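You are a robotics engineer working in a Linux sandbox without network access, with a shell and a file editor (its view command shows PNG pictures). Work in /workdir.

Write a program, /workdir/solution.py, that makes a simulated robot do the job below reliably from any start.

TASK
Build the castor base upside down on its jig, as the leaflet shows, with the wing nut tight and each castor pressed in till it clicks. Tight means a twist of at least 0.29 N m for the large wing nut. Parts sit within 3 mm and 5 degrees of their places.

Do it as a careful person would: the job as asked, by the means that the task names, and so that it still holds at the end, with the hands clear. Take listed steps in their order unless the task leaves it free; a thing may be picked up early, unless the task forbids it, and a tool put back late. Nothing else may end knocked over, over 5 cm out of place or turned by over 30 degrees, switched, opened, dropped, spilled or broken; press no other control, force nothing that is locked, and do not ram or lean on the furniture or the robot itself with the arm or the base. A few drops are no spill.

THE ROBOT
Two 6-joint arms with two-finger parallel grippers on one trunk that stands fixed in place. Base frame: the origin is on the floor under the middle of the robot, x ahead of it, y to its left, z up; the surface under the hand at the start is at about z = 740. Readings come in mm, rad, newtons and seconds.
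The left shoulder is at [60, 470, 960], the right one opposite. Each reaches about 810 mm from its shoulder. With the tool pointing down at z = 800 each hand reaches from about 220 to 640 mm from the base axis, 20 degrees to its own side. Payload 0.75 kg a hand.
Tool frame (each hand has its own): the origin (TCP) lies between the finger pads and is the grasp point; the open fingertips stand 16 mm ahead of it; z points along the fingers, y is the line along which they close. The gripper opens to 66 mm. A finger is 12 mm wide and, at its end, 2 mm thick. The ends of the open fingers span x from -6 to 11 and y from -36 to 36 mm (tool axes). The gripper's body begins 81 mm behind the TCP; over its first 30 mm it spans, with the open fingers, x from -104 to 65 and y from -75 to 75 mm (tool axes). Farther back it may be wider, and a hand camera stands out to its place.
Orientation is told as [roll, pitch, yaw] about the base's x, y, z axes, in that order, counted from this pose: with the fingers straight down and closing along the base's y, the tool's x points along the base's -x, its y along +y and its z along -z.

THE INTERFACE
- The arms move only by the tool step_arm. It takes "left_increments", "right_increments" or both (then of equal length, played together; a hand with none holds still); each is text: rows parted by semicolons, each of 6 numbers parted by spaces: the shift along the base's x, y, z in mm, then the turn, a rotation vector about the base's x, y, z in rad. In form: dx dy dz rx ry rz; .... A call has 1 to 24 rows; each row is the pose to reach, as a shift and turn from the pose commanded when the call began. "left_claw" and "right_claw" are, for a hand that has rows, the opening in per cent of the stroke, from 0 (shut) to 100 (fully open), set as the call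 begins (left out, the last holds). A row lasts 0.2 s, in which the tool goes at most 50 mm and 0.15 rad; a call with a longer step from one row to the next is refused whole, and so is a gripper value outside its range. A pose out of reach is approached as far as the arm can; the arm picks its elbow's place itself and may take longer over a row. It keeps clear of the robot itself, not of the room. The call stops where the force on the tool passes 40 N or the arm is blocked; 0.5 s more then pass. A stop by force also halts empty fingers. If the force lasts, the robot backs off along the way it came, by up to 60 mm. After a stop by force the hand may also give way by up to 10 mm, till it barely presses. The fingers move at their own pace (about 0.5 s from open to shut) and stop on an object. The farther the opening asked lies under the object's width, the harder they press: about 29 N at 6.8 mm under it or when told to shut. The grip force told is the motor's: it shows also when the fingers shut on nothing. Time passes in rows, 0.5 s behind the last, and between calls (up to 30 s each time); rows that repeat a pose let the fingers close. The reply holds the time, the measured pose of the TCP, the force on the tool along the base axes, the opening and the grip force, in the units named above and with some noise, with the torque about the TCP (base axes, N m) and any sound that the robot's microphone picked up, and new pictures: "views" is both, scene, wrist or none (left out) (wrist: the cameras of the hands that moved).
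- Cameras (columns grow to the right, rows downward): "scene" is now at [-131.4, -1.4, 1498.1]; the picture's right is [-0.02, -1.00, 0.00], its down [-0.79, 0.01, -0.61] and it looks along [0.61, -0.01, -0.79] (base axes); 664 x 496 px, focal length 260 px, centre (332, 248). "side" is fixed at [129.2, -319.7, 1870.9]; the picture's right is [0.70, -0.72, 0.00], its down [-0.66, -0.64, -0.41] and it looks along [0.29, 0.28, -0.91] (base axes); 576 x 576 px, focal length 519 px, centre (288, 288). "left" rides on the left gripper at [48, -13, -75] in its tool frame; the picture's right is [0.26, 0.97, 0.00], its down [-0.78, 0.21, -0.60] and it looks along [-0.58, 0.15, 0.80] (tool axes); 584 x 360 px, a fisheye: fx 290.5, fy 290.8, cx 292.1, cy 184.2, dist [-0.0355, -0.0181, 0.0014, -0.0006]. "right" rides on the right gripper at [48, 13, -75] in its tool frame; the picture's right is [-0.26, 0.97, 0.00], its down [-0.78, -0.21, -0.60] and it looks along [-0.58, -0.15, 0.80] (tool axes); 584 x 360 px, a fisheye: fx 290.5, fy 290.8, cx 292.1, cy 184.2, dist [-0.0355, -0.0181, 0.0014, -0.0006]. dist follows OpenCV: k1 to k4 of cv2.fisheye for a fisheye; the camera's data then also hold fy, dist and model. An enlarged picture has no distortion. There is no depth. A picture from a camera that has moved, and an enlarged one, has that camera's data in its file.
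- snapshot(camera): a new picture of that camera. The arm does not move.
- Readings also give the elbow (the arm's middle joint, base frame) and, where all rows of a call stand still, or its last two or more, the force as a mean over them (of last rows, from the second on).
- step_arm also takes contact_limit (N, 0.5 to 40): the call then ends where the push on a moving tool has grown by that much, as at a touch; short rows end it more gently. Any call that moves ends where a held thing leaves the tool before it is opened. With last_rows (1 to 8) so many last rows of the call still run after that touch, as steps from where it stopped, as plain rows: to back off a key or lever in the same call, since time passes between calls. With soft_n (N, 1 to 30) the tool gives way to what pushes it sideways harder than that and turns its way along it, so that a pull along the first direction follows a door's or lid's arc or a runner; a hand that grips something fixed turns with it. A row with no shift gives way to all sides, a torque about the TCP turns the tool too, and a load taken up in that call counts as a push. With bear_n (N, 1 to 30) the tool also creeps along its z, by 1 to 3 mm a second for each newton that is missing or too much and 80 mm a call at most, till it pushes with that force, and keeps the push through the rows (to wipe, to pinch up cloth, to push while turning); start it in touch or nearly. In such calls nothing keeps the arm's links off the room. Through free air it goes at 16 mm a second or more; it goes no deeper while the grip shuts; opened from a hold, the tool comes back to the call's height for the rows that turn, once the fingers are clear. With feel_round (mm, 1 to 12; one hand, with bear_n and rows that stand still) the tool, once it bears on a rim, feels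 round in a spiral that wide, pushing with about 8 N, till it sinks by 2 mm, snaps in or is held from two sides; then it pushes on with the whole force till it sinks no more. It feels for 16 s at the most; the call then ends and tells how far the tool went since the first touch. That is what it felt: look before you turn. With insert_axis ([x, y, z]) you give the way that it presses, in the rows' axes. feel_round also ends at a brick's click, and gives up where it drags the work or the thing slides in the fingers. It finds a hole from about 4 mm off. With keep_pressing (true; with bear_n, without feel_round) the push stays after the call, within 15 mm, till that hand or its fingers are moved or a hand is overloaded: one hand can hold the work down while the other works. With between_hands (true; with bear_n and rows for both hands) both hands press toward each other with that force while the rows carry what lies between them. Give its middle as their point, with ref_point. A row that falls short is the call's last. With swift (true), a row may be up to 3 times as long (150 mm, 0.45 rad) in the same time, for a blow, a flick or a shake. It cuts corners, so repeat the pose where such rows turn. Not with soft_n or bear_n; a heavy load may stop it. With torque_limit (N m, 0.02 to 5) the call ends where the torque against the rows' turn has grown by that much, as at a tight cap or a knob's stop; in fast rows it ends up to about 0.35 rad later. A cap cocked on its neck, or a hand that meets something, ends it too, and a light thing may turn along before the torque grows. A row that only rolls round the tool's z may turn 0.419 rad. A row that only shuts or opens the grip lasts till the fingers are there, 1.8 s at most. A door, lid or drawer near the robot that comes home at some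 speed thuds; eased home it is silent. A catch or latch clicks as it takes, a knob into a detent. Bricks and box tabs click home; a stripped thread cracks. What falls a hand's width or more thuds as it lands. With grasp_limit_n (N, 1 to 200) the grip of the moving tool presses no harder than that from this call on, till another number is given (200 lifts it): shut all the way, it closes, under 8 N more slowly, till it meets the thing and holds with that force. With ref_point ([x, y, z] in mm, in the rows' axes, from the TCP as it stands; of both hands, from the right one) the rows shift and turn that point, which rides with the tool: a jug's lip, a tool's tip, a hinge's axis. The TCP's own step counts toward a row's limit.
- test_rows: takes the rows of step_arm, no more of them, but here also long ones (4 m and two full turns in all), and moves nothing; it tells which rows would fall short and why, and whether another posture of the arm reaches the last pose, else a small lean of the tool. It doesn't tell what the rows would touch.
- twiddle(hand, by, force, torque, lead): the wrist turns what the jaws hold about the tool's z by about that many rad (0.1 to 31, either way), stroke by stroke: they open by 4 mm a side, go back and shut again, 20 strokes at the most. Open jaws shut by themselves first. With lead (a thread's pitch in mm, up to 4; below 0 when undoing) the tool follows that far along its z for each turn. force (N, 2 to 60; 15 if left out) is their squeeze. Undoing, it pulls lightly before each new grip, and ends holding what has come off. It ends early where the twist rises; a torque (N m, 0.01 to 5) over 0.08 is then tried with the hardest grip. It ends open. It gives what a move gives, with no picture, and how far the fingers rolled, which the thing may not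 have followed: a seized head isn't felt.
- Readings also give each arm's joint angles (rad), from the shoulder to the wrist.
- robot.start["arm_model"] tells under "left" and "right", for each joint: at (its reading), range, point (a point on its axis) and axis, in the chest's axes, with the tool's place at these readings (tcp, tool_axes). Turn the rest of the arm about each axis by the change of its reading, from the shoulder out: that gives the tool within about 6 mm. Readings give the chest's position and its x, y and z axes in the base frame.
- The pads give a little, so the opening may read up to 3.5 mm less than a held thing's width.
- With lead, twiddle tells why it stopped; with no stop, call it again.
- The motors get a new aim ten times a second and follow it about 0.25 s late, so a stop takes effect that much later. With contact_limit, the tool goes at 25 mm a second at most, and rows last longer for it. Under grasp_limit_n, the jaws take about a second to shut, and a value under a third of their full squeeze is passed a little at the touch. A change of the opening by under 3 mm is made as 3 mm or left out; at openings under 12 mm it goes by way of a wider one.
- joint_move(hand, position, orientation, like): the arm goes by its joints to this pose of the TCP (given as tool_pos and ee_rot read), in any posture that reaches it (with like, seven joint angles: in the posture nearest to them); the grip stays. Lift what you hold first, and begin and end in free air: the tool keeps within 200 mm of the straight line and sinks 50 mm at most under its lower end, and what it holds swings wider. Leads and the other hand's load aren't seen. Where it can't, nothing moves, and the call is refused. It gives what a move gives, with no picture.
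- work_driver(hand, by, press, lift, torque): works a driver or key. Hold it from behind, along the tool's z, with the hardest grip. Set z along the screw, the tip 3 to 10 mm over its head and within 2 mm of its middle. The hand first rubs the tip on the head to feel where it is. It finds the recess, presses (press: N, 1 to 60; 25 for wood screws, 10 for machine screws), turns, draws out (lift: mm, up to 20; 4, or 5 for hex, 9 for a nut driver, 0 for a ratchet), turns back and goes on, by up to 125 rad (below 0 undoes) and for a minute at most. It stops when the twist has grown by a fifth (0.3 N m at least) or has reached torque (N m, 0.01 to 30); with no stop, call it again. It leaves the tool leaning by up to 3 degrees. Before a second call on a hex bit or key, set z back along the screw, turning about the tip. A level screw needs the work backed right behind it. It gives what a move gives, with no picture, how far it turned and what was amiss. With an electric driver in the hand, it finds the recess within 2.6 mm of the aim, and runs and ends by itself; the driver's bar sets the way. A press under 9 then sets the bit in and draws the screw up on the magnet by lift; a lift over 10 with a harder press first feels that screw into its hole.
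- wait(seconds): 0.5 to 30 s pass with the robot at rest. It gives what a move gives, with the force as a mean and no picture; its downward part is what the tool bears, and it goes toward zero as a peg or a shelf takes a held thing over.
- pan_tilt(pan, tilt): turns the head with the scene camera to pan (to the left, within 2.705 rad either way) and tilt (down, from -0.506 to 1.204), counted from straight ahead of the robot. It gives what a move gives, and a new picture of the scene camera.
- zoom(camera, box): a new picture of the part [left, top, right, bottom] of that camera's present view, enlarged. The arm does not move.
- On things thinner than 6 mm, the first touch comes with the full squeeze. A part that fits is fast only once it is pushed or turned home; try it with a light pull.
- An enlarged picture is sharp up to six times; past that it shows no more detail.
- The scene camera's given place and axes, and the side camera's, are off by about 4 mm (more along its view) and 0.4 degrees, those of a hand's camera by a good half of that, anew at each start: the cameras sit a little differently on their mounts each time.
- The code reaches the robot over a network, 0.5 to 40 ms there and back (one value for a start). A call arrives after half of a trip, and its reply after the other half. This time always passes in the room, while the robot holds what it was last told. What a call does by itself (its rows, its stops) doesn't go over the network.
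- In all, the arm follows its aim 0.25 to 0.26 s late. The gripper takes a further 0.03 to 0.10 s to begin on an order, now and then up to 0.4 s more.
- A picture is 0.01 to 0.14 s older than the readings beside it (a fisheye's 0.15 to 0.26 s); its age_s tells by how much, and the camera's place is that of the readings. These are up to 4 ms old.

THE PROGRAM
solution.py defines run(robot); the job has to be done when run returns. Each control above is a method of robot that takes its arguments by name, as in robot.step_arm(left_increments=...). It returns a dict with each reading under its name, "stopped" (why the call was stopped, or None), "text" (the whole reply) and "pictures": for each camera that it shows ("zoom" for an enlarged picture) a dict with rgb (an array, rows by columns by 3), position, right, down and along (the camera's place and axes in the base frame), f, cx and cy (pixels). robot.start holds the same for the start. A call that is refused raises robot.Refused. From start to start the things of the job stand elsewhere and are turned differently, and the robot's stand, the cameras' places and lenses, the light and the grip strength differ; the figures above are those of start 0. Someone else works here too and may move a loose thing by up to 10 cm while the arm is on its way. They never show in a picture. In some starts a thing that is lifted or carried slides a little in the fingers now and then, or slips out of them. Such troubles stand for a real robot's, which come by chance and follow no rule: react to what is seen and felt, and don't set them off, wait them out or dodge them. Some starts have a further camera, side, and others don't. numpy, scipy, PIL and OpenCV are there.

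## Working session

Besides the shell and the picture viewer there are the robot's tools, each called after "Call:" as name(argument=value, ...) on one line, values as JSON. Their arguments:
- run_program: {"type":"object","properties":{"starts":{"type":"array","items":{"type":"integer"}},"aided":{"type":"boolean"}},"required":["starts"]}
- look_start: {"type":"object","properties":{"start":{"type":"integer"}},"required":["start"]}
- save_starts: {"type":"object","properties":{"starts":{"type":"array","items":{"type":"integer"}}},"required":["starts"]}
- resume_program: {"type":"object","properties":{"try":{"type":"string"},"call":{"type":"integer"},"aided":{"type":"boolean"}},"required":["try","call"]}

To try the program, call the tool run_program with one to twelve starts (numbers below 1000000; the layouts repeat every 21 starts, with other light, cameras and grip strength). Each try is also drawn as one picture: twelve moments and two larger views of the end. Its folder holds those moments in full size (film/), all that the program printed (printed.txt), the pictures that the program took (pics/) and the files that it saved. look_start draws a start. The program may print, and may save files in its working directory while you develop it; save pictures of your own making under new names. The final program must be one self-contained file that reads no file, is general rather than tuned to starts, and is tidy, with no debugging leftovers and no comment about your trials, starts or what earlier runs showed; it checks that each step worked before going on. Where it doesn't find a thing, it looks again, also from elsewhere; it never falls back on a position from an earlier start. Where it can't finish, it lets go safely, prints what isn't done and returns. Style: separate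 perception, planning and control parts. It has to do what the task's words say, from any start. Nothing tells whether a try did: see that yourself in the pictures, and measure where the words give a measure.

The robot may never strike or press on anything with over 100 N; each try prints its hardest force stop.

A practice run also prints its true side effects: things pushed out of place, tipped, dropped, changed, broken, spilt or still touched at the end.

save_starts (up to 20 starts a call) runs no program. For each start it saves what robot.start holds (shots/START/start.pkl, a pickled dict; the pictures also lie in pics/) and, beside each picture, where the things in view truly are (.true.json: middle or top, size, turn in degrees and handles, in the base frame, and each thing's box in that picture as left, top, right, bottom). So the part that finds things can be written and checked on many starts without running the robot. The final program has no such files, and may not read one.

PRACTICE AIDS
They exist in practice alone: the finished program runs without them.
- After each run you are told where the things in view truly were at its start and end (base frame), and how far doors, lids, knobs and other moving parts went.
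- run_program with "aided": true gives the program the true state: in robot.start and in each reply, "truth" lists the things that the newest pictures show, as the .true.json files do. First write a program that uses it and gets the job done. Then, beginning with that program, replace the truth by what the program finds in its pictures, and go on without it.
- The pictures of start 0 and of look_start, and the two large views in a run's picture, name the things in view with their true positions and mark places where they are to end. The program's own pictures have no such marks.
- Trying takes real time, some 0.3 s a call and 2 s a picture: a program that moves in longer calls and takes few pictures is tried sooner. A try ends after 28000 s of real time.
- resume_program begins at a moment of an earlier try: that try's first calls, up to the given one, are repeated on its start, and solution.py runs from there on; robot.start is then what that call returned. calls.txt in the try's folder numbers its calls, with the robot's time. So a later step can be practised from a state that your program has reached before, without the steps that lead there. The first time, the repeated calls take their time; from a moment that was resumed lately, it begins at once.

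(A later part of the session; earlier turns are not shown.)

```bash
cd /workdir; cat src/31_space.py src/32_grips.py src/33_plan.py
```

```text
def box_points(xs, ys, zs):
    """Points on the faces of a box."""
    grid = np.array(list(itertools.product(
        *(np.linspace(low, high, 2 + (high - low) // 20) for low, high in (xs, ys, zs)))))
    return grid[((grid == grid.min(0)) | (grid == grid.max(0))).any(1)]


FINGER_POINTS = np.array([
    (x, y, TIP[2] - back) for back in (0, 3, 6, 10, 15, 21, 28, 36, 46, 61, 78)
    for x in np.linspace(-1.5 - 0.35 * min(back, 61), 9 + 0.3 * min(back, 61), 3 + back // 20)
    for y in (0.1 * min(back, 61), min(2 + 0.39 * back, 23))])
PALM_POINTS = np.vstack([           # of the right hand: its rail, its two cameras and its wrist
    box_points((-28, 28), (-80, 80), (-112, -75)), box_points((39, 69), (-1, 29), (-98, -67)),
    box_points((-110, -57), (-27, 27), (-138, -92)), box_points((-42, 42), (-42, 42), (-240, -170))[::2]])


def hand_points(chain, *openings):
    """Points all over a hand, in the tool's frame, with the fingers at each of some openings."""
    fingers = [(FINGER_POINTS + EY * opening / 2) * [1, side, 1] for opening in openings for side in (1, -1)]
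    return np.vstack([PALM_POINTS * [1, -chain.outward, 1], *fingers])


def look_pose(tool):
    """Where the hand's camera has a good view of what the tool is to grip."""
    return tool @ shift(10, 0, -65)


def view_pose(arm, point, side, rise, distance, roll=0.0):
    """The tool's pose for a wide view of a point: from so far to the side of the arm's own way to it."""
    sight = np.array([-math.sin(22 * DEG), 0, math.cos(22 * DEG)])
    axes = (rot(EZ * (heading(point - arm.chain.shoulder) + side * DEG)) @ rot(EY * (rise - 68) * DEG)
            @ DOWN @ rot(EZ * roll * DEG))
    return frame(axes, point - axes @ (arm.mount[:3, 3] + sight * distance))


def park_pose(chain):
    """Where a hand is out of the other's way and out of the head's view."""
    return frame(rot(EZ * 0.3 * chain.outward) @ DOWN, (330, 550 * chain.outward, 1080))


class Space:
    """The free room over the work top. What is free at a pose is free all the way up from it."""

    PRICES = {0: 4.0, 2: 2.0, 4: 0.8, 8: 0.25, 12: 0.0}     # of a hand with so many mm round it
    MARGIN, GAP = 12, 20                                    # beside and under a hand on its way
    DETOURS = sorted(itertools.product(np.arange(0, 0.9, 0.04), (0, 0.2, 0.45, 0.7)),
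                     key=lambda detour: detour[0] + 0.3 * detour[1])

    def __init__(self, scene, without=(), assembly=True):
        bodies = scene.loose + scene.fixtures + (scene.assembly() if assembly else [])
        self.relief = Relief([body for body in bodies if body not in without], scene.ground)
        self.maps = {}

    def heights(self, margin):
        if margin not in self.maps:
            self.maps[margin] = self.relief.widened(margin)
        return self.maps[margin]

    def clearance(self, poses, points, margin=MARGIN):
        """How high some points, at each pose, are over whatever is near them."""
        world = apply(poses, points)
        return (world[..., 2] - self.heights(margin)[Relief.cells(world)]).min(-1)

    def crowding(self, poses, points):
        """The price of each pose for the narrowness round some points; infinite where they hit."""
        prices = np.full(len(poses), np.inf)
        for first in range(0, len(poses), 1000):
            world = apply(poses[first:first + 1000], points)
            cells = np.ravel_multi_index(Relief.cells(world), Relief.SIZE)
            for margin, price in self.PRICES.items():
                room = (world[..., 2] - self.heights(margin).take(cells)).min(1)
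                prices[first:first + 1000][room > margin / 4] = price
        return prices

    def rate(self, chain, tools, openings, widths):
        """The cost of gripping or letting go at each of some tool poses, coming from above."""
        steep = -tools[:, 2, 2]
        costs = np.where((steep > 0.45) & (abs(tools[:, 2, 1]) < 0.3), 1 - steep, np.inf)
        able = np.flatnonzero(np.isfinite(costs))
        q = chain.solve(tools[able])
        costs[able] += chain.strain(q)
        for other in (raised(tools[able], 70), look_pose(tools[able])):
            near = chain.solve(other)
            costs[able[~chain.allows(near, 0.04) | (abs(near - q).max(1) > 0.8)]] = np.inf
        jaws = np.broadcast_to(np.c_[openings, widths], (len(tools), 2))
        for pair in np.unique(jaws[np.isfinite(costs)], axis=0):
            able = np.isfinite(costs) & (jaws == pair).all(1)
            costs[able] += self.crowding(tools[able], hand_points(chain, *pair))
        return costs

    def above(self, pose, points, gap=GAP):
        """The pose, raised till the points are clear of everything by a gap."""
        return raised(pose, float(np.clip(gap - self.clearance(pose, points), 0, 110)))

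    def climb(self, chain, q, points):
        """The joint angles on the way up from q, as far as is needed and within reach."""
        pose, path = chain.forward(q), [q]
        rise = self.above(pose, points)[2, 3] - pose[2, 3]
        for height in np.linspace(0, rise, 1 + math.ceil((rise - 2) / 28))[1:]:
            higher = chain.solve(raised(pose, height))
            if not chain.allows(higher) or abs(higher - path[-1]).max() > 0.6:
                break
            path.append(higher)
        return path

    def route(self, chain, start, end, points):
        """Joint angles from start to end: up, across as low as is safe, and down; or None."""
        up, down = self.climb(chain, start, points), self.climb(chain, end, points)
        ends = np.array([up[-1], down[-1]])
        for margin in (self.MARGIN, 4, 0):
            least = min(self.GAP - 6, self.clearance(chain.forward(ends), points, margin).min() - 4)
            for lift, fold in self.DETOURS if least > 0 else ():
                path = self.arch(chain, *ends, np.array([0, -lift, fold, 0, 0, 0]))
                if (chain.allows(path[1:-1], -0.05).all()
                        and self.clearance(chain.forward(path), points, margin).min() > least):
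                    return [*up[1:], *path[3::3], *down[-2::-1]]
        return None

    @staticmethod
    def arch(chain, start, end, bulge):
        """Joint angles from start to end, with a bulge between: three for each row of a move."""
        def sampled(count):
            share = np.linspace(0, 1, count + 1)[:, None]
            return start + (end - start) * share + bulge * np.minimum(4 * np.minimum(share, 1 - share), 1)
        coarse = sampled(8)
        poses = chain.reading(coarse)
        steps = np.array([difference(a, b) for a, b in zip(poses[1:], poses)])
        rows = max(np.linalg.norm(steps[:, :3], axis=1).max() / 40, abs(np.diff(coarse, axis=0)).max() / 0.22,
                   np.linalg.norm(steps[:, 3:], axis=1).max() / 0.125) * 8
        return sampled(3 * max(1, math.ceil(rows)))


NEVER = math.inf


def fan(point, closings, approach, tilts, width, room, cost=0.0, seating=lambda axes: NEVER, presses=False):
    """Grips on a point: closing along each of some lines, coming in at each tilt about that line.

    room is how much wider than the part the fingers open; seating gives, for the tool's axes in
    the part's frame, what it costs more to put the part in with that grip.
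    """
    for closing, tilt, side in itertools.product(closings, tilts, (1, -1)):
        along = rot(np.asarray(closing) * tilt * DEG) @ approach
        axes = np.c_[np.cross(side * closing, along), side * closing, along]
        yield frame(axes, point - axes @ PAD), width, min(width + room, 66), cost, seating(axes), presses


def spokes(angles, axis=EZ, first=EY):
    return [rot(axis * angle * DEG) @ first for angle in angles]


def from_above(extra=0.0, camera_on_top=0.4):
    """A seating cost that favours the hand's camera looking in under the part."""
    return lambda axes: extra + (axes[2, 0] > 0.05) * camera_on_top if axes[2, 2] < -0.6 else NEVER


class Grips:
    """The ways to hold a kind of part; each field has an entry for each grip."""

    def __init__(self, *fans):
        fields = map(np.array, zip(*itertools.chain(*fans)))
        self.poses, self.widths, self.openings, self.costs, self.seating, self.presses = fields

    def rate(self, space, chain, poses, among=None):
        """The cost of each grip (columns) on a part at each of some poses (rows)."""
        among = np.ones(len(self.poses), bool) if among is None else among
        costs = np.full((len(poses), len(among)), NEVER)
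        tools = (poses[:, None] @ self.poses[among]).reshape(-1, 4, 4)
        jaws = (np.tile(field[among], len(poses)) for field in (self.openings, self.widths))
        costs[:, among] = space.rate(chain, tools, *jaws).reshape(len(poses), -1)
        return costs


def leg_grips():
    def head_in_sight(extra):
        return lambda axes: extra + 1.5 * axes[0, 2] ** 2 if axes[0, 0] > 0 else NEVER
    tilts = range(-35, 36, 7)
    for room, cost in ((22, 0), (12, 0.7)):
        yield fan((-45, 0, 24), [EY], -EZ, tilts, 34.6, room, cost, head_in_sight(0))
        yield fan((-20, 0, 22), [EY], -EZ, tilts, 32.6, room, cost, head_in_sight(0.6))
        yield fan((8, 0, 20), [EY], -EZ, tilts, 30.3, room, cost)
        yield fan((SOCKET, 0, 26), spokes((-30, 0, 30)), -EZ, range(-30, 31, 15), 33.9, room, cost + 1.5)
    for tilt in range(-48, 49, 12):     # the socket's rim, for a leg that lies crosswise and far off
        height = 29 + 4.3 * math.cos(tilt * DEG) + 5.3 * abs(math.sin(tilt * DEG))
        yield fan((SOCKET, 0, height), spokes(range(45, 136, 15)), -EZ, [tilt], 33.9, 16, 3.0)


def castor_grips():
    def stem_in_sight(extra):
        return lambda axes: extra if axes[2, 0] < 0 else NEVER
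    for side in (1, -1):
        for tilt, extra in ((28, 1.0), (35, 0), (40, 0.1), (45, 0.4)):      # the fork: firm enough to press
            yield fan(AXLE - 2 * EZ, [EX], side * EY, [-side * tilt], 44.4, 20, 0, stem_in_sight(extra), True)
        yield fan(AXLE - 2 * EZ, [EX], side * EY, -side * np.arange(-30, 16, 15), 44.4, 20)
        yield fan(AXLE - side * 15.5 * EY, spokes(range(0, 180, 15), EY, EX), side * EY,
                  range(-60, 61, 15), 40, 16)                               # a wheel's tread
    yield fan(AXLE, [EY], -EZ, range(0, 360, 15), 42.4, 18, 0,              # the wheels' faces
              lambda axes: 5 + (axes[0, 0] > 0) if axes[2, 2] < -0.7 else NEVER)


def bush_grips():
    around = spokes(range(0, 180, 15))
    yield fan((0, 0, 23.5), around, -EZ, (-54, -47, -40, *range(-32, 33, 8), 40, 47, 54), 25, 17, 0, from_above())
    yield fan((0, 0, 23.5), around, -EZ, range(-36, 37, 18), 25, 8, 0.7, from_above())
    yield fan((0, 0, 23.5), around, -EZ, (-80, -64, 64, 80), 25, 17, 0.3)
    yield fan((0, 0, 9), around, EZ, (-50, -35, 0, 35, 50), 16, 20, 0.5)


def nut_grips():
    for room, cost in ((20, 0), (10, 0.7)):
        yield fan((0, 0, 9), spokes((-15, 0, 15)), -EZ, range(-40, 41, 8), 23, room, cost, from_above())
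        yield fan((0, 0, 9), spokes((-30, 30)), -EZ, range(-24, 25, 8), 23, room, cost + 0.2, from_above())
    yield fan((0, 0, 19), [EX], -EZ, range(0, 360, 12), 49.6, 16, 1.0, from_above(1.0))
    for x in (-19, 19):                 # one wing, where there is no room for more
        yield fan((x, 0, 20), [EY], -EZ, range(-45, 46, 15), 4.7, 10, 2.0)


def washer_grips():
    around = spokes(range(0, 180, 15))
    yield fan((0, 0, 1.5), around, -EZ, range(-32, 33, 8), 30, 18, 0, from_above())
    for tilt in range(-32, 33, 8):      # for a washer that lies flat: with the fingertips just clear
        height = 4.3 * math.cos(tilt * DEG) + 5.3 * abs(math.sin(tilt * DEG)) + 0.3
        yield fan((0, 0, height), around, -EZ, [tilt], 30, 18, 1.5, from_above())


def disc_grips():
    for step, tilts in ((15, range(-42, 43, 6)), (5, (-54, -51, -48, 48, 51, 54))):
        yield fan((0, 0, 12), spokes(range(0, 180, step)), -EZ, tilts, 40, 18, 0, from_above(camera_on_top=3))


GRIPS = {
    LEG: Grips(*leg_grips()), CASTOR: Grips(*castor_grips()), BUSH: Grips(*bush_grips()),
    NUT: Grips(*nut_grips()), WASHER: Grips(*washer_grips()),
    DISC: Grips(*disc_grips())}


@dataclasses.dataclass
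class Move:
    """Taking a loose part: to its seat, or to a staging place if there is one."""

    cost: float
    arm: "Arm"
    body: Body
    onward: np.ndarray          # for each grip, the cost of going on with it
    staging: "Staging" = None


class Staging:
    """The free places where a part may be put down, and the cost of going on from each."""

    PENALTY = 4.0               # for each time that a part is put down and taken again

    def __init__(self, scene, arms, body, finish):
        """finish has, for each arm, the cost of seating the part with each grip."""
        space, grips = Space(scene, [body]), GRIPS[body.shape]
        self.poses, self.costs = self.places(scene, space, arms, body)
        rates = {arm: grips.rate(space, arm.chain, self.poses) for arm in arms}
        self.onward = {arm: np.full(len(grips.poses), NEVER) for arm in arms}
        self.values = self.costs
        for _ in range(2 if len(self.poses) else 0):
            self.values = self.costs + self.PENALTY + np.min([
                (rates[arm] + grips.costs + np.minimum(finish[arm], self.onward[arm])).min(1)
                for arm in arms], 0)
            self.onward = {arm: (rates[arm] + self.values[:, None]).min(0) for arm in arms}

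    @staticmethod
    def places(scene, space, arms, body):
        """Some poses of the part on the bare work top, and what each costs for lack of room."""
        shape, grid = body.shape, Relief.grid()
        free = Relief.within(scene.top, 25) & (space.relief.height < TABLE + 1)
        room = cv2.distanceTransform(free.astype(np.uint8), cv2.DIST_L2, 5) * Relief.CELL
        spots = []
        for arm in arms:
            reach = np.linalg.norm((grid - arm.chain.shoulder)[..., :2], axis=-1)
            merit = np.minimum(room, shape.radius + 60) - 0.25 * np.maximum(abs(reach - 410) - 70, 0)
            merit[(room < min(shape.radius, 30) + 8) | (reach > 680)] = -np.inf
            for _ in range(4):
                if np.isfinite(merit.max()):
                    spots.append(grid[np.unravel_index(merit.argmax(), merit.shape)])
                    merit[np.linalg.norm(grid - spots[-1], axis=-1) < 70] = -np.inf
        rests = resting(shape, [*STAGING_UPS[shape], body.pose[2, :3]], 18)
        extra = np.where(np.arange(len(rests)) < len(rests) - 18, 0.0, 3.0)
        poses = (shift(np.reshape(spots, (-1, 1, 3))) @ rests).reshape(-1, 4, 4)
        poses[:, :2, 3] -= (poses[:, :3, :3] @ shape.middle)[:, :2]
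        least = room[Relief.cells(apply(poses, shape.cloud))].min(1)
        costs = np.tile(extra, len(spots)) + np.maximum(45 - least, 0) / 25
        return poses[least > 8], costs[least > 8]

    def best(self, space, arm, load):
        """The place for a part as it is held, or None."""
        costs = np.minimum(self.values, self.costs + 30) + space.rate(arm.chain, self.poses @ inverse(load.held), load.opening, load.width)
        return self.poses[costs.argmin()] if np.isfinite(costs).any() else None


STAGING_UPS = {LEG: [EZ], DISC: [EZ], WASHER: [EZ], NUT: [EZ], BUSH: [EZ, (1, 0, 0.2)], CASTOR: [EY, -EY]}


class Planner:
    """Chooses the part, the arm, the grip and the seat, and how to turn the hub for them."""

    STEP = 6 * DEG              # of the hub's turns

    def __init__(self, scene, arms):
        self.scene, self.arms = scene, arms
        self.sectors = {}
        self.tried = []         # the tool's pose at each grip that has not led to its end
        self.hints = []         # where parts were last seen that have gone from there

    def seats(self, shape):
        """The slot and the pose of each way in which a part may go into an empty seat."""
        spins = FITTINGS[shape].spins
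        pairs = list(itertools.product(self.scene.empty(shape), turn(EZ, np.arange(spins) * 2 * math.pi / spins)))
        return ([slot for slot, _ in pairs],
                np.array([self.scene.hub.pose @ seat_pose(shape, slot) @ spin for slot, spin in pairs]))

    def seating_costs(self, space, arm, shape, seats):
        """The cost of each seat (rows) with each grip, and of the pressing that may be left to do."""
        grips = GRIPS[shape]
        costs = grips.seating + grips.rate(space, arm.chain, raised(seats, max(FITTINGS[shape].end, 0)),
                                           np.isfinite(grips.seating))
        left = costs[:, grips.presses].min(1) if grips.presses.any() else np.zeros(len(seats))
        return costs + np.where(grips.presses, 0, left[:, None]), left

    def seat_for(self, arm, load):
        """The best slot and pose for a part as it is held, or None."""
        space, (slots, seats) = Space(self.scene), self.seats(load.shape)
        tools = raised(seats, max(FITTINGS[load.shape].end, 0)) @ inverse(load.held)
        costs = space.rate(arm.chain, tools, load.opening, load.width)
        if not load.presses:
            costs += self.seating_costs(space, arm, load.shape, seats)[1]
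        costs += 0.05 * abs(arm.chain.solve(tools) - arm.q).max(1)
        return (slots[costs.argmin()], seats[costs.argmin()]) if np.isfinite(costs).any() else None

    def taking_costs(self, body, arms, without=()):
        """For each arm, the cost of each grip on a loose part."""
        space, grips = Space(self.scene, [body, *without]), GRIPS[body.shape]
        costs, tools = grips.costs.astype(float), body.pose @ grips.poses
        for tool in self.tried:
            relative = inverse(tool) @ tools
            costs += 1.5 * ((np.linalg.norm(relative[:, :3, 3], axis=1) < 12) & (np.trace(relative, 0, 1, 2) > 3.85))
        return {arm: costs + grips.rate(space, arm.chain, body.pose[None])[0] for arm in arms}

    def grip_for(self, move, nearness):
        """The number of the best grip for a move, or None; nearness favours the present posture."""
        arm = move.arm
        costs = self.taking_costs(move.body, [arm])[arm] + move.onward
        looks = arm.chain.solve(look_pose(move.body.pose @ GRIPS[move.body.shape].poses))
        costs += nearness * np.linalg.norm(looks - arm.q, axis=1)
        return costs.argmin() if np.isfinite(costs).any() else None

    def fitting_move(self, bodies):
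        """The best next move toward seating one of some loose parts of a kind, or None."""
        shape, space = bodies[0].shape, Space(self.scene)
        seats = self.seats(shape)[1]
        finish = {arm: self.seating_costs(space, arm, shape, seats)[0].min(0) for arm in self.arms}
        taking = {body: self.taking_costs(body, self.arms) for body in bodies if not self.scene.lying_on(body)}
        moves = [Move((costs[arm] + finish[arm]).min(), arm, body, finish[arm])
                 for body, costs in taking.items() for arm in self.arms]
        for body in sorted(taking, key=lambda body: min(costs.min() for costs in taking[body].values())):
            if not any(move.cost < Staging.PENALTY + 2 or move.staging for move in moves):
                moves += self.staging_moves(body, finish)
        moves = [move for move in moves if move.cost < NEVER]
        return min(moves, key=lambda move: move.cost) if moves else self.freeing_move(bodies)

    def staging(self, body, finish=None):
        return Staging(self.scene, self.arms, body, finish or dict.fromkeys(self.arms, GRIPS[body.shape].seating))

    def staging_moves(self, body, finish=None):
        staging, taking = self.staging(body, finish), self.taking_costs(body, self.arms)
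        moves = [Move((taking[arm] + staging.onward[arm]).min(), arm, body, staging.onward[arm], staging)
                 for arm in self.arms]
        return [move for move in moves if move.cost < NEVER]

    def clearing_move(self, body):
        """The best move that puts a part down elsewhere, where it is easy to take again; or None."""
        moves = [] if self.scene.lying_on(body) else self.staging_moves(body)
        return min(moves, key=lambda move: move.cost) if moves else None

    def freeing_move(self, bodies):
        """A move that takes away what lies on one of some parts or keeps the fingers off it."""
        for body in bodies:
            near = [other for other in self.scene.loose if other is not body
                    and norm(other.centre - body.centre) < other.shape.radius + body.shape.radius + 40]
            gains = {other: min(costs.min() for costs in self.taking_costs(body, self.arms, [other]).values())
                     for other in near}
            for other in self.scene.lying_on(body) or sorted(near, key=gains.get):
                if move := self.clearing_move(other):
                    return move
        return None

    def freeing_turn(self, bodies):
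        """One of some parts, and the turn of the hub that takes the legs out of the way to it; or None."""
        scene, options = self.scene, []
        for angle in np.array([18, -18, 36, -36]) * DEG:
            if self.push(angle):
                scene.turn_hub(angle)
                options += [(min(costs.min() for costs in self.taking_costs(body, self.arms).values()) + abs(angle),
                             body, angle) for body in bodies]
                scene.turn_hub(-angle)
        options = [option for option in options if option[0] < NEVER]
        return min(options, key=lambda option: option[0])[1:] if options else None

    def search_points(self):
        """The places to look at closely for a part that is missing, the likeliest first."""
        yield from self.hints[::-1][:2]
        places = [self.scene.centre + (x, y, 0) for y in range(-520, 521, 173) for x in (-170, 20, 190)]
        inside = Relief.within(self.scene.top, 0) & (self.scene.tall < TABLE + 100)
        last = self.hints[-1] if self.hints else self.scene.centre
        yield from sorted((place for place in places if inside[Relief.cells(place)]), key=lambda place: norm(place - last))

    def sector(self, arm, shape):
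        """An arm's strain at a seat, for each STEP of the seat's direction from the hub."""
        if (arm, shape) not in self.sectors:
            grips, fitting = GRIPS[shape], FITTINGS[shape]
            good = grips.seating < 0.5
            spins = turn(EZ, np.arange(0, fitting.spins, 2) * 2 * math.pi / fitting.spins)
            tools = seat_pose(shape, 0) @ spins[:, None] @ grips.poses[good]
            costs = grips.seating[good] + 1 + tools[..., 2, 2]
            self.sectors[arm, shape] = np.array([
                (costs + arm.chain.strain(arm.chain.solve(shift(self.scene.centre) @ turn(EZ, angle) @ tools))).min()
                for angle in np.arange(0, 2 * math.pi - 0.01, self.STEP)])
        return self.sectors[arm, shape]

    def hub_turn(self, bodies):
        """How far to turn the hub so that empty seats for these parts come within easy reach."""
        shape, scene = bodies[0].shape, self.scene
        if FITTINGS[shape].count == 1 or len(scene.empty(LEG)) == FITTINGS[LEG].count:
            return 0.0
        arm = min(self.arms, key=lambda arm: min(norm(body.centre - arm.chain.shoulder) for body in bodies))
        sector = self.sector(arm, shape)
        turns = np.arange(-30, 31) * self.STEP
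        angles = heading(scene.hub.pose[:, 0]) + turns[:, None] + np.array(scene.empty(shape)) * 72 * DEG
        excess = np.interp(angles, np.arange(len(sector)) * self.STEP, np.minimum(sector - sector.min(), 9),
                           period=2 * math.pi)
        if excess[turns == 0].min() < 1.0:
            return 0.0
        merit = (np.clip(1.6 - excess, 0, None) * (excess < 0.8)).sum(1) - 0.25 * abs(turns)
        merit -= 0.08 * abs(wrap(scene.turned + turns))
        for way in (1, -1):
            push = self.push(way * math.pi)
            merit -= np.where(turns * way > (abs(push.angle) if push else 0), 0.7 if push else NEVER, 0)
        return turns[merit.argmax()]

    def push(self, angle):
        """The fingertip's push on a leg that turns the hub by as much of an angle as it can; or None."""
        scene, way = self.scene, np.sign(angle)
        turns = turn(EZ, np.linspace(0, angle, 2 + int(abs(angle) / self.STEP)))
        pushes = []
        for arm, (shape, slot), radius, tilt, roll in itertools.product(
                self.arms, scene.fitted, (165, 120), (0, 15, 30), (0, math.pi)):
            if shape is LEG:
                axes = rot(EY * tilt * DEG) @ DOWN @ rot(EZ * roll)
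                flank = 18.03 - (radius - 59.5) * 0.0406 + 4.5 + (165 - radius) * 0.03
                tool = turn(EZ, slot * 72 * DEG) @ frame(axes, [radius, -way * flank, 36] - axes @ TIP)
                path = scene.hub.pose @ turns @ tool
                start = shift(scene.hub.pose[:3, :3] @ rot(EZ * slot * 72 * DEG) @ EY * -way * 17) @ path[0]
                q = arm.chain.solve(np.r_[[raised(start, 80)], path])
                jumps = abs(np.diff(q, axis=0)).max(1) > 0.7
                costs = np.maximum.accumulate(np.where(jumps, NEVER, arm.chain.strain(q[1:])))
                count = (costs < 2.5).sum() * arm.chain.allows(q[0])
                if count >= min(4, len(turns)):
                    done = angle * (count - 1) / (len(turns) - 1)
                    pushes.append(Push(costs[count - 1] * 0.1 + (165 - radius) / 200 - abs(done),
                                       arm, slot, done, start, path[:count]))
        space, bare = Space(scene), Space(scene, assembly=False)
        for push in sorted(pushes, key=lambda push: push.cost):
            points = hand_points(push.arm.chain, 0)
            if (space.crowding(push.start[None], points)[0] < 1 and space.crowding(push.path[:1], points[points[:, 2] < -12])[0] < 3
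                    and bare.crowding(push.path, points).max() < 3):
                return push
        return None

    def fork(self):
        """The arm and the least tilt with which it reaches the nut at ease."""
        for tilt in np.arange(8, 40) * DEG:
            for arm in self.arms:
                fork = Fork(arm, self.scene.centre, tilt)
                q = arm.chain.solve(np.array([fork.pose(STUD_TOP), fork.pose(STUD_TOP + 40)]))
                if q[0, 2] > 0.7 and arm.chain.allows(q).all():
                    return fork
        return None

    def brace(self, fork):
        """The other arm, a slot and a grip on its leg's end, well clear of the fork; or None."""
        arm = next(arm for arm in self.arms if arm is not fork.arm)
        swept = apply(fork.pose(STUD_TOP + 10) @ turn(EZ, np.arange(18) * 20 * DEG), hand_points(fork.arm.chain, 66))
        tree, points, options = KDTree(swept.reshape(-1, 3)), hand_points(arm.chain, 60), []
        grips = Grips(fan((SOCKET - 2, 0, 22), spokes((-20, 0, 20)), -EZ, range(-40, 41, 8), 33.9, 26))
        for slot in range(FITTINGS[LEG].count):
            leg = self.scene.hub.pose @ seat_pose(LEG, slot)
            costs = grips.rate(Space(self.scene, assembly=False), arm.chain, leg[None])[0]
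            for cost, grip in zip(costs, grips.poses):
                if cost < NEVER and (gap := tree.query(apply(leg @ grip, points))[0].min()) > 20:
                    options.append((cost + max(70 - gap, 0) / 15, slot, grip))
        return (arm, *min(options, key=lambda option: option[0])[1:]) if options else None


@dataclasses.dataclass
class Push:
    """Turning the hub by an angle, with shut fingers on the side of the leg in a slot."""

    cost: float
    arm: "Arm"
    slot: int
    angle: float
    start: np.ndarray           # the tool's pose a little off the leg
    path: np.ndarray


@dataclasses.dataclass
class Fork:
    """An arm that turns the nut with its fingers astride it, by rolling its tilted hand."""

    arm: "Arm"
    centre: np.ndarray
    tilt: float

    def pose(self, height):
        """The tool's pose, unrolled, with the fingertips about this high over the work top."""
        away = heading(self.centre - self.arm.chain.shoulder)
        axes = rot(EZ * away) @ rot(-EY * self.tilt) @ DOWN
        return frame(axes, self.centre + (height + 5) * EZ - axes[:, 2] * (TIP[2] - 5 / math.cos(self.tilt)))

    def roll_for(self, nut):
        """The roll to start a stroke from: with the fingers square to the wings."""
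        rolls = np.arange(-2.9, 0.3, 0.02)
        closing = (self.pose(0) @ turn(EZ, rolls))[:, :3, 1]
        return rolls[abs(closing @ nut[:3, 0]).argmin()]
```

```bash
cd /workdir; cat src/90_job.py src/24_scene.py src/25_observer.py src/12_fittings.py
```

```text
# ======================================================================================
# The job
# ======================================================================================

class Job:
    """Works through the leaflet, one checked step at a time."""

    STEPS, TROUBLES = 120, 20       # after so many the job is given up

    def __init__(self, rig):
        self.rig = rig
        for arm in rig.arms:
            arm.sync()
            arm.follow([arm.chain.solve(park_pose(arm.chain))], arm.STROKE)
        hub = find_hub(rig.head_view()) or find_hub(rig.head_view())
        if hub is None:
            raise Trouble("the hub on its jig is not to be seen")
        self.worker = Worker(rig, Scene(hub))
        self.worker.calibrate()
        self.scene, self.planner = self.worker.scene, self.worker.planner
        self.scene.start()
        self.surveyed = None        # the stage in which the head last looked over the work top
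        self.steps = self.troubles = 0
        self.upset = False

    def run(self):
        while self.steps < self.STEPS and self.troubles < self.TROUBLES:
            self.steps += 1
            try:
                if not self.step():
                    return
            except Replan:
                continue
            except Mislaid as mislaid:
                self.planner.hints.append(mislaid.body.centre)
                self.surveyed = None
            except Trouble as trouble:
                print(f"Trying again: {trouble}.")
                self.troubles, self.upset, self.surveyed = self.troubles + 1, True, None

    def step(self):
        """Does the next thing that is to be done; tells whether there was any."""
        scene, worker = self.scene, self.worker
        shape = scene.next_shape()
        stage = {BUSH: "bushes", CASTOR: "castors", None: "end"}.get(shape, "base")
        if self.upset:
            worker.recover()
            self.upset = False
        elif (NUT, 0) in scene.fitted and not scene.tight and self.surveyed:
            worker.tighten()
        elif self.surveyed != stage:
            worker.survey()
            self.surveyed = stage
        elif shape is not None:
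            return self.fit_one(shape)
        elif abs(scene.turned) > 2.5 * DEG:
            self.turn_hub(-scene.turned)
        else:
            worker.park()
            return False
        return True

    def fit_one(self, shape):
        """Takes a step toward fitting one part of a kind; tells whether any such part was found."""
        scene, planner = self.scene, self.planner
        bodies = self.find(shape)
        if not bodies:
            return False
        sitting = [body for body in bodies if scene.slot_near(body) is not None]
        blocking = scene.in_the_way() if shape is LEG else []
        others = [body for body in blocking if body not in bodies]
        if sitting:
            self.carry_out(planner.fitting_move(sitting), shape)
        elif others:
            self.clear(others[0])
        elif angle := planner.hub_turn(bodies):
            self.turn_hub(angle)
        else:
            self.carry_out(planner.fitting_move(blocking or bodies) or self.uncover(blocking or bodies), shape)
        return True

    def uncover(self, bodies):
        """Turns the legs out of the way to one of some parts; gives a move that takes it, or None."""
        choice = self.planner.freeing_turn(bodies)
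        if choice is None:
            return None
        body, angle = choice
        self.worker.turn_hub(angle)
        return self.planner.fitting_move([body]) or self.planner.clearing_move(body)

    def find(self, shape):
        """The loose parts of a kind. If none is known, the hands' cameras search the work top."""
        for point in self.planner.search_points():
            if any(body.shape is shape for body in self.scene.loose):
                break
            self.worker.inspect(point)
        return [body for body in self.scene.loose if body.shape is shape]

    def turn_hub(self, angle):
        blocking = [body for body in self.scene.in_the_way() if self.scene.slot_near(body) is None]
        if blocking:
            self.clear(blocking[0])
        else:
            self.worker.turn_hub(angle)

    def clear(self, body):
        self.carry_out(self.planner.clearing_move(body) or self.planner.freeing_move([body]), body.shape)

    def carry_out(self, move, shape):
        if move is None:
            raise Trouble(f"no way was found to take the {shape.name}")
        self.worker.carry_out(move)

    def undone(self):
        """What is still to do, in words."""
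        counts = {shape.name: len(self.scene.empty(shape)) for shape in FITTINGS}
        return ([f"{count} x {name} not fitted" for name, count in counts.items() if count]
                + ["wing nut not tight"] * (not self.scene.tight))

    def stand_down(self):
        """Leaves the hands empty and clear of the work."""
        for _ in range(3):
            with contextlib.suppress(Trouble):
                self.worker.recover()
                self.worker.park()
                return


def run(robot):
    try:
        job = Job(Rig(robot))
    except Trouble as trouble:
        print(f"Nothing is built: {trouble}.")
        return
    job.run()
    job.stand_down()
    print("Not done: " + "; ".join(job.undone()) + "." if job.undone() else "The castor base is built.")


@dataclasses.dataclass
class Load:
    """A part in a hand, and the grip that it was taken with."""

    shape: Shape
    held: np.ndarray            # its pose in the tool's frame
    width: float
    opening: float
    presses: bool


class Scene:
    """What is known about the work top: the hub, the parts that are fitted or loose, and the rest."""

    SWEEP = 213.0               # how far from the hub the fitted legs reach

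    def __init__(self, hub):
        self.hub = hub
        self.fitted = {}        # by (shape, slot): the part's pose in the hub's frame
        self.tight = False
        self.loose, self.fixtures = [], []
        self.top = None         # the corners of the work top, as far as it was seen
        self.home = self.tall = self.ground = None
        self.start()

    def start(self):
        """Takes the hub's pose as the one that it stands at by itself."""
        self.home = heading(self.hub.pose[:, 0])
        self.tall = Relief([self.jig]).height
        self.tall[Relief.grid()[..., 0] < 205] = TABLE + 100        # the robot's own stand
        self.ground = self.tall.copy()                              # with things of unknown kind

    @property
    def centre(self):
        return self.hub.pose[:3, 3]

    @property
    def jig(self):
        return Body(shift(self.centre), shape=JIG)

    @property
    def turned(self):
        """How far the hub is turned from the way that it stood at first."""
        return wrap(heading(self.hub.pose[:, 0]) - self.home)

    def turn_hub(self, angle):
        self.hub.pose = self.hub.pose @ turn(EZ, angle)

    def turn_toward(self, leg, slot):
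        """The turn of the hub that would bring a slot's socket to that of a leg's pose."""
        return wrap(heading(apply(leg, EX * SOCKET) - self.centre) - heading(self.hub.pose[:, 0]) - slot * 72 * DEG)

    def assembly(self, without=()):
        return [self.hub] + [Body(self.hub.pose @ pose, shape=key[0])
                             for key, pose in self.fitted.items() if key not in without]

    def empty(self, shape):
        """The slots that still lack a kind of part."""
        return [slot for slot in range(FITTINGS[shape].count) if (shape, slot) not in self.fitted]

    def slot_near(self, body):
        """The empty slot that a loose part seems to sit in, or None."""
        tip = FITTINGS[body.shape].tip
        misses = {slot: apply(body.pose, tip) - apply(self.hub.pose @ seat_pose(body.shape, slot), tip)
                  for slot in self.empty(body.shape)}
        return next((slot for slot, miss in misses.items() if norm(miss[:2]) < 20 and abs(miss[2]) < 9), None)

    def seat_like(self, body, slot):
        """A slot's seat, turned about its z as a part is."""
        seat = self.hub.pose @ seat_pose(body.shape, slot)
        return seat @ turn(EZ, heading((inverse(seat) @ body.pose)[:, 0]) * (FITTINGS[body.shape].spins > 1))

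    def adopt(self, body, slot):
        """Counts a loose part as fitted."""
        self.loose.remove(body)
        self.fitted[body.shape, slot] = inverse(self.hub.pose) @ self.seat_like(body, slot)

    def next_shape(self):
        """The first kind of part in the leaflet's order that is not all in yet, or None."""
        return next((shape for shape in FITTINGS if self.empty(shape)), None)

    def missing(self):
        """How many parts of each kind are neither fitted nor known to lie somewhere."""
        return {shape: len(self.empty(shape)) - sum(body.shape is shape for body in self.loose)
                for shape in USUAL_RESTS}

    def in_the_way(self):
        """The loose parts that a fitted leg may run into."""
        clouds = [apply(body.pose, body.shape.cloud) - self.centre for body in self.loose]
        return [body for body, cloud in zip(self.loose, clouds)
                if ((np.hypot(*cloud.T[:2]) < self.SWEEP) & (cloud[:, 2] > SLOT_FLOOR - 3)).any()]

    def lying_on(self, body):
        """The loose parts that lie on or over another."""
        top, found = Relief([body]).widened(-2), []
        for other in self.loose:
            cloud = apply(other.pose, other.shape.cloud)
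            under = top[Relief.cells(cloud)]
            if other is not body and ((under > TABLE + 1) & (cloud[:, 2] > under + 1)).sum() > 2:
                if other.centre[2] > body.centre[2]:
                    found.append(other)
        return found


def spun(pose, point, angles):
    """A pose turned about the vertical through a point, by each of some angles in degrees."""
    return turned_about(pose, point, EZ, np.array(angles) * DEG)


def is_seated(body, seat, across):
    """Whether a part is down in a seat whose place is known to within across."""
    tip = FITTINGS[body.shape].tip
    miss = apply(body.pose, tip) - apply(seat, tip)
    loosely = body.shape in (NUT, CASTOR)       # these two go the last of the way later
    return (norm(miss[:2]) < across and abs(miss[2]) < (3.5 if loosely else 2.0)
            and lean(body.pose) < (7 if loosely else 3.5) * DEG)


class Observer:
    """Keeps a scene up to date from pictures."""

    def __init__(self, scene):
        self.scene, self.head = scene, None

    def overview(self, view):
        """Takes in the head's view of the whole work top."""
        scene, first = self.scene, self.head is None
        if first:
            view.camera = Body(view.told, [4, 4, 10, 0.007, 0.007, 0.007])
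            aim_camera(view, [scene.hub], 30)
            fit([(view, [scene.hub])], (8, 5, 3, 2, 1.3, 1, 1))
            self.head = Body(view.camera.pose)
        view.camera = self.head
        edges, colours = EdgeMap(view), Colours(view, scene.centre)
        if first:
            outline = cv2.convexHull(np.argwhere(colours.top)[:, ::-1].astype(np.int32))
            scene.top = view.on_level(outline[:, 0], TABLE)
        self.find_turn(edges)
        self.check_seats(view)
        within = np.array(list(itertools.product((200, 840), (-800, 700), [TABLE + 10])))
        survey = self.survey(edges, colours, outlined(view, [scene.top]) & outlined(view, [within]))
        if first:
            scene.fixtures = survey.fixtures()
        scene.loose += survey.parts(scene.missing())
        heights = self.unknown_heights(view, survey.strange(), colours.shaded)
        if first:
            scene.tall = np.maximum(scene.tall, np.where(heights > TABLE + 120, heights, 0))
        scene.ground = np.maximum(scene.tall, np.where(heights > TABLE + 120, 0, heights))

    def close_view(self, view):
        """Takes in a wide view from a hand's camera."""
        scene, edges = self.scene, EdgeMap(view)
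        if len(Colours.samples(view, scene.centre)) < 20:
            return
        fingers = silhouette(view, [Body(view.camera.pose @ pose, shape=shape) for shape, pose, _ in view.covers], 4)
        edges.blank(fingers)
        pixels = np.moveaxis(np.indices(view.size[::-1])[::-1], 0, -1)
        near = np.linalg.norm(view.on_level(pixels, TABLE) - view.camera.pose[:3, 3], axis=-1) < 420
        for body in self.survey(edges, Colours(view, scene.centre), near & ~fingers).parts(scene.missing()):
            scene.loose.append(body)
            close = np.linalg.norm(Relief.grid() - body.centre, axis=-1) < body.shape.radius + 50
            scene.ground[close] = scene.tall[close]

    def survey(self, edges, colours, region):
        """Forgets the loose parts that are gone, and gives a search of the view for new ones."""
        scene = self.scene
        scene.loose = [body for body in scene.loose if self.may_be_there(edges.view, body)]
        flat = [body for body in scene.assembly() if body.shape in (HUB, LEG, DISC)]
        rest = [body for body in scene.assembly() if body.shape not in (HUB, LEG, DISC)]
        region = region & (cv2.erode(colours.bare.astype(np.uint8), round_kernel(6)) == 0)
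        return Survey(edges, [*flat, scene.jig, *scene.fixtures], rest + scene.loose, region, colours)

    def covers(self, *without):
        """All the bodies of the scene but some loose ones and some (shape, slot)."""
        scene = self.scene
        return [scene.jig, *scene.assembly(without), *scene.fixtures,
                *(body for body in scene.loose if body not in without)]

    def may_be_there(self, view, body):
        """Whether the view shows a loose part where it was, or could not show it."""
        seen = observe(view, body.shape, body.pose, level_spread(body.pose, 2, 1, 0.02, 0.04), self.covers(body))
        return seen.support > 0.5 or seen.seen < 0.15 * len(body.shape.edges)

    def find_turn(self, edges):
        """Finds how the hub is turned, from its legs if it has any."""
        scene, view = self.scene, edges.view
        legs = {slot: pose for (shape, slot), pose in scene.fitted.items() if shape is LEG}
        turns = np.arange(-180, 180) * DEG
        hubs, still = scene.hub.pose @ turn(EZ, turns), np.zeros((1, 2), int)
        scores = [edges.scores(edges.coarse, LEG, hubs @ pose, still) for pose in legs.values()]
        scores = np.mean(scores or [edges.scores(edges.fine, HUB, hubs, still)], 0)[:, 0]
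        scene.turn_hub(turns[np.argmax(scores - 0.1 * abs(turns))])
        misses = []
        for slot, pose in legs.items():
            pose = scene.hub.pose @ pose
            leg = observe(view, LEG, pose, level_spread(pose, 3, 0.5, 0.005, 0.03), self.covers((LEG, slot)))
            if leg.support > 0.5:
                misses.append(scene.turn_toward(leg.pose, slot))
        if misses:
            scene.turn_hub(np.mean(misses))

    def check_seats(self, view):
        """Drops the fitted parts that are gone, and takes as loose those that lie in an empty seat."""
        scene, order = self.scene, list(FITTINGS)
        for shape, slot in [(shape, slot) for shape in order for slot in range(FITTINGS[shape].count)]:
            key, later = (shape, slot), order[order.index(shape) + 1:]
            if key in scene.fitted and shape is not NUT and any(other[0] in later for other in scene.fitted):
                continue
            if key in scene.fitted:
                body = self.in_seat(view, shape, slot)
                if body.support < 0.35 and body.seen > 30:
                    del scene.fitted[key]
            elif shape is scene.next_shape() and scene.missing()[shape] > 0:
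                body = self.in_seat(view, shape, slot)
                if body.support > 0.6 and all(norm(body.centre - other.centre) > 10 for other in scene.loose):
                    scene.loose.append(body)

    def in_seat(self, view, shape, slot):
        """The best fit of a part at a seat, in any turn that it may have there."""
        seat = self.scene.hub.pose @ self.scene.fitted.get((shape, slot), seat_pose(shape, slot))
        spread, covers = level_spread(seat, 2.5, 3 if shape is NUT else 1, 0.02, 0.1), self.covers((shape, slot))
        body = observe(view, shape, seat, spread, covers, 3)
        if body.support < 0.6 and shape in (NUT, CASTOR):
            body = best_of(observe(view, shape, pose, spread, covers, 5)
                           for pose in spun(seat, seat[:3, 3], range(0, 360, 20)))
        return body

    def unknown_heights(self, view, strange, shaded):
        """How high a thing may stand on each cell, if all of it is to show in the strange pixels."""
        cores = cv2.morphologyEx((strange & ~shaded).astype(np.uint8), cv2.MORPH_OPEN, round_kernel(6))
        strange = cv2.dilate(cores, np.ones((71, 71), np.uint8)) & strange
        strange = cv2.morphologyEx(strange, cv2.MORPH_OPEN, round_kernel(7))
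        strange = cv2.morphologyEx(strange, cv2.MORPH_CLOSE, round_kernel(12)) > 0
        grid, heights = Relief.grid(), np.full(Relief.SIZE, TABLE, np.float32)
        alive = Relief.within(self.scene.top, 10) & view.contains(view.project(grid))
        for rise in range(0, 300, 6):
            pixels = view.project(grid[alive] + rise * EZ)
            columns, rows = pixels.clip(0, view.size - 1).astype(int).T
            alive[alive] = strange[rows, columns]
            heights[alive] = TABLE + rise + 6
        return heights

    def refine(self, view, body):
        """Fits a loose part anew from a close picture; tells whether it is still there."""
        seen = locate(view, body.shape, spun(body.pose, body.centre, (0, 14, -14, 28, -28)),
                      level_spread(body.pose, 4, 1.5, 0.06, 0.15), self.covers(body), 12)
        if seen:
            body.pose = seen.pose
        return bool(seen)

    def find_load(self, view, tool, load):
        """Fits a held part anew, which may have slid or swung between the fingers; gives its body or None."""
        pad = inverse(load.held) @ shift(PAD)
        carry = np.kron(np.eye(2), pad[:3, :3])
        carry[:3, 3:] = np.cross(np.eye(3), pad[:3, 3]) @ pad[:3, :3]
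        spread = carry @ np.diag(np.square([2, 0.5, 2, 0.03, 0.12, 0.03])) @ carry.T
        poses = tool @ turned_about(load.held, PAD, EY, np.array([0, 8, -8, 18, -18, 30, -30]) * DEG)
        body = locate(view, load.shape, poses, spread, self.covers(), 8)
        if body:
            load.held = inverse(tool) @ body.pose
        return body

    def find_hub(self, view, pose, covers=()):
        """The hub's pose as a hand's camera sees it, or None. Its turn is kept, where it shows."""
        scene, spin = self.scene, 0.001 if (DISC, 0) in self.scene.fitted else 0.04
        hub = locate(view, HUB, spun(pose, pose[:3, 3], (0, 6, -6) if spin > 0.01 else (0,)),
                     level_spread(pose, 2, 1, 0.004, spin), [*scene.assembly()[1:], *covers], 4)
        if hub:
            scene.turn_hub(wrap(heading(hub.pose[:, 0]) - heading(scene.hub.pose[:, 0])))
        return hub and hub.pose

    def find_leg(self, view, pose, slot, covers=(), doubt=3.0):
        """A fitted leg's pose as a hand's camera sees it, or None. The hub's turn is set by it."""
        scene = self.scene
        leg = locate(view, BUSHED_LEG if (BUSH, slot) in scene.fitted else LEG,
                     spun(pose, scene.centre, (0, 5, -5, 10, -10) if doubt > 2 else (0,)),
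                     level_spread(pose, doubt, 1, 0.004, doubt / 100),
                     [*scene.assembly([(LEG, slot), (BUSH, slot)]), *covers], 4 * doubt)
        if leg:
            scene.turn_hub(scene.turn_toward(leg.pose, slot))
        return leg and leg.pose

    def find_support(self, view, shape, slot, pose, covers=(), doubt=3.0):
        """The frame that a seat is given in, as a hand's camera sees it near a pose; or None."""
        if FITTINGS[shape].support is LEG:
            return self.find_leg(view, pose, slot, covers, doubt)
        hub = self.find_hub(view, pose @ inverse(support_pose(shape, slot)), covers)
        return None if hub is None else hub @ support_pose(shape, slot)

    def seated_slot(self, view, body):
        """The empty slot that a loose part is seen to sit in, or None."""
        slot = self.scene.slot_near(body)
        if slot is not None:
            support = self.scene.hub.pose @ support_pose(body.shape, slot)
            support = self.find_support(view, body.shape, slot, support, [body])
            if support is not None and is_seated(body, support @ FITTINGS[body.shape].seat, 3.0):
                return slot
        return None

    def find_released(self, view, body):
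        """Fits a part that was let go just over its pose; tells whether it has come to rest there."""
        poses = [raised(body.pose, height) for height in (0, 4, 10, 18)]
        seen = locate(view, body.shape, poses, level_spread(body.pose, 1.5, 4, 0.04, 0.08), self.covers(body), 5)
        if seen:
            body.pose = seen.pose
        return bool(seen) or self.refine(view, body)

    def find_nut(self, view):
        """The nut's height over the washer, or None. Its pose is kept in the scene."""
        scene = self.scene
        disc, nut = (scene.hub.pose @ scene.fitted[shape, 0] for shape in (DISC, NUT))
        seen = locate(view, DISC, [disc], level_spread(disc, 2, 1, 0.004, 0.001), [Body(nut, shape=NUT)], 3)
        if not seen:
            return None
        offset = shift(seen.pose[:3, 3] - disc[:3, 3])
        body = best_of(observe(view, NUT, pose, level_spread(nut, 0.7, 2, 0.01, 0.2), widths=(8, 5, 3, 2, 1.3, 1, 1))
                       for pose in offset @ nut @ turn(EZ, np.arange(8) * math.pi / 8))
        if body.support < 0.5:
            return None
        height = (inverse(seen.pose) @ body.pose)[2, 3]
        own = turn(EZ, heading(body.pose[:, 0]) - heading(scene.hub.pose[:, 0]))
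        scene.fitted[NUT, 0] = raised(own, HUB_TOP + height)
        return height - DISC_TOP - WASHER_TOP


@dataclasses.dataclass
class Fitting:
    """How a kind of part goes in. Heights are those of the part over its seat."""

    count: int
    seat: np.ndarray            # in the frame of its support
    support: Shape
    entry: float                # where its leading end meets the mouth
    end: float                  # where the hand takes it before letting go
    play: float                 # how far off the middle its leading end may be at the mouth
    tip: tuple = (0, 0, 0)      # the leading end, in the part's frame
    spins: int = 24             # in how many turns about its z it may be offered


FITTINGS = {                    # in the leaflet's order
    LEG: Fitting(5, shift(LEG_SEAT, 0, SLOT_FLOOR), HUB, 40, -5, 0.5, tip=(-82, 0, 0), spins=1),
    DISC: Fitting(1, shift(0, 0, HUB_TOP), HUB, STUD_TOP - HUB_TOP, -3, 0.7),
    WASHER: Fitting(1, shift(0, 0, HUB_TOP + DISC_TOP), HUB, STUD_TOP - HUB_TOP - DISC_TOP, 5.5, 0.7),
    NUT: Fitting(1, shift(0, 0, STUD_TOP - 1.5), HUB, 2, -4, 0.6),
    BUSH: Fitting(5, shift(SOCKET, 0, SOCKET_TOP + FLANGE - BUSH_TOP), LEG, BUSH_TOP - FLANGE, 6, 0.8),
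    CASTOR: Fitting(5, shift(SOCKET, 0, SOCKET_TOP + FLANGE), LEG, STEM, 0, 0.7, tip=(0, 0, -STEM))}


def support_pose(shape, slot):
    """The frame, in the hub's, that the seat of a part in one of the five slots is given in."""
    station = turn(EZ, slot * 72 * DEG)
    return station @ FITTINGS[LEG].seat if FITTINGS[shape].support is LEG else station


def seat_pose(shape, slot):
    return support_pose(shape, slot) @ FITTINGS[shape].seat
```

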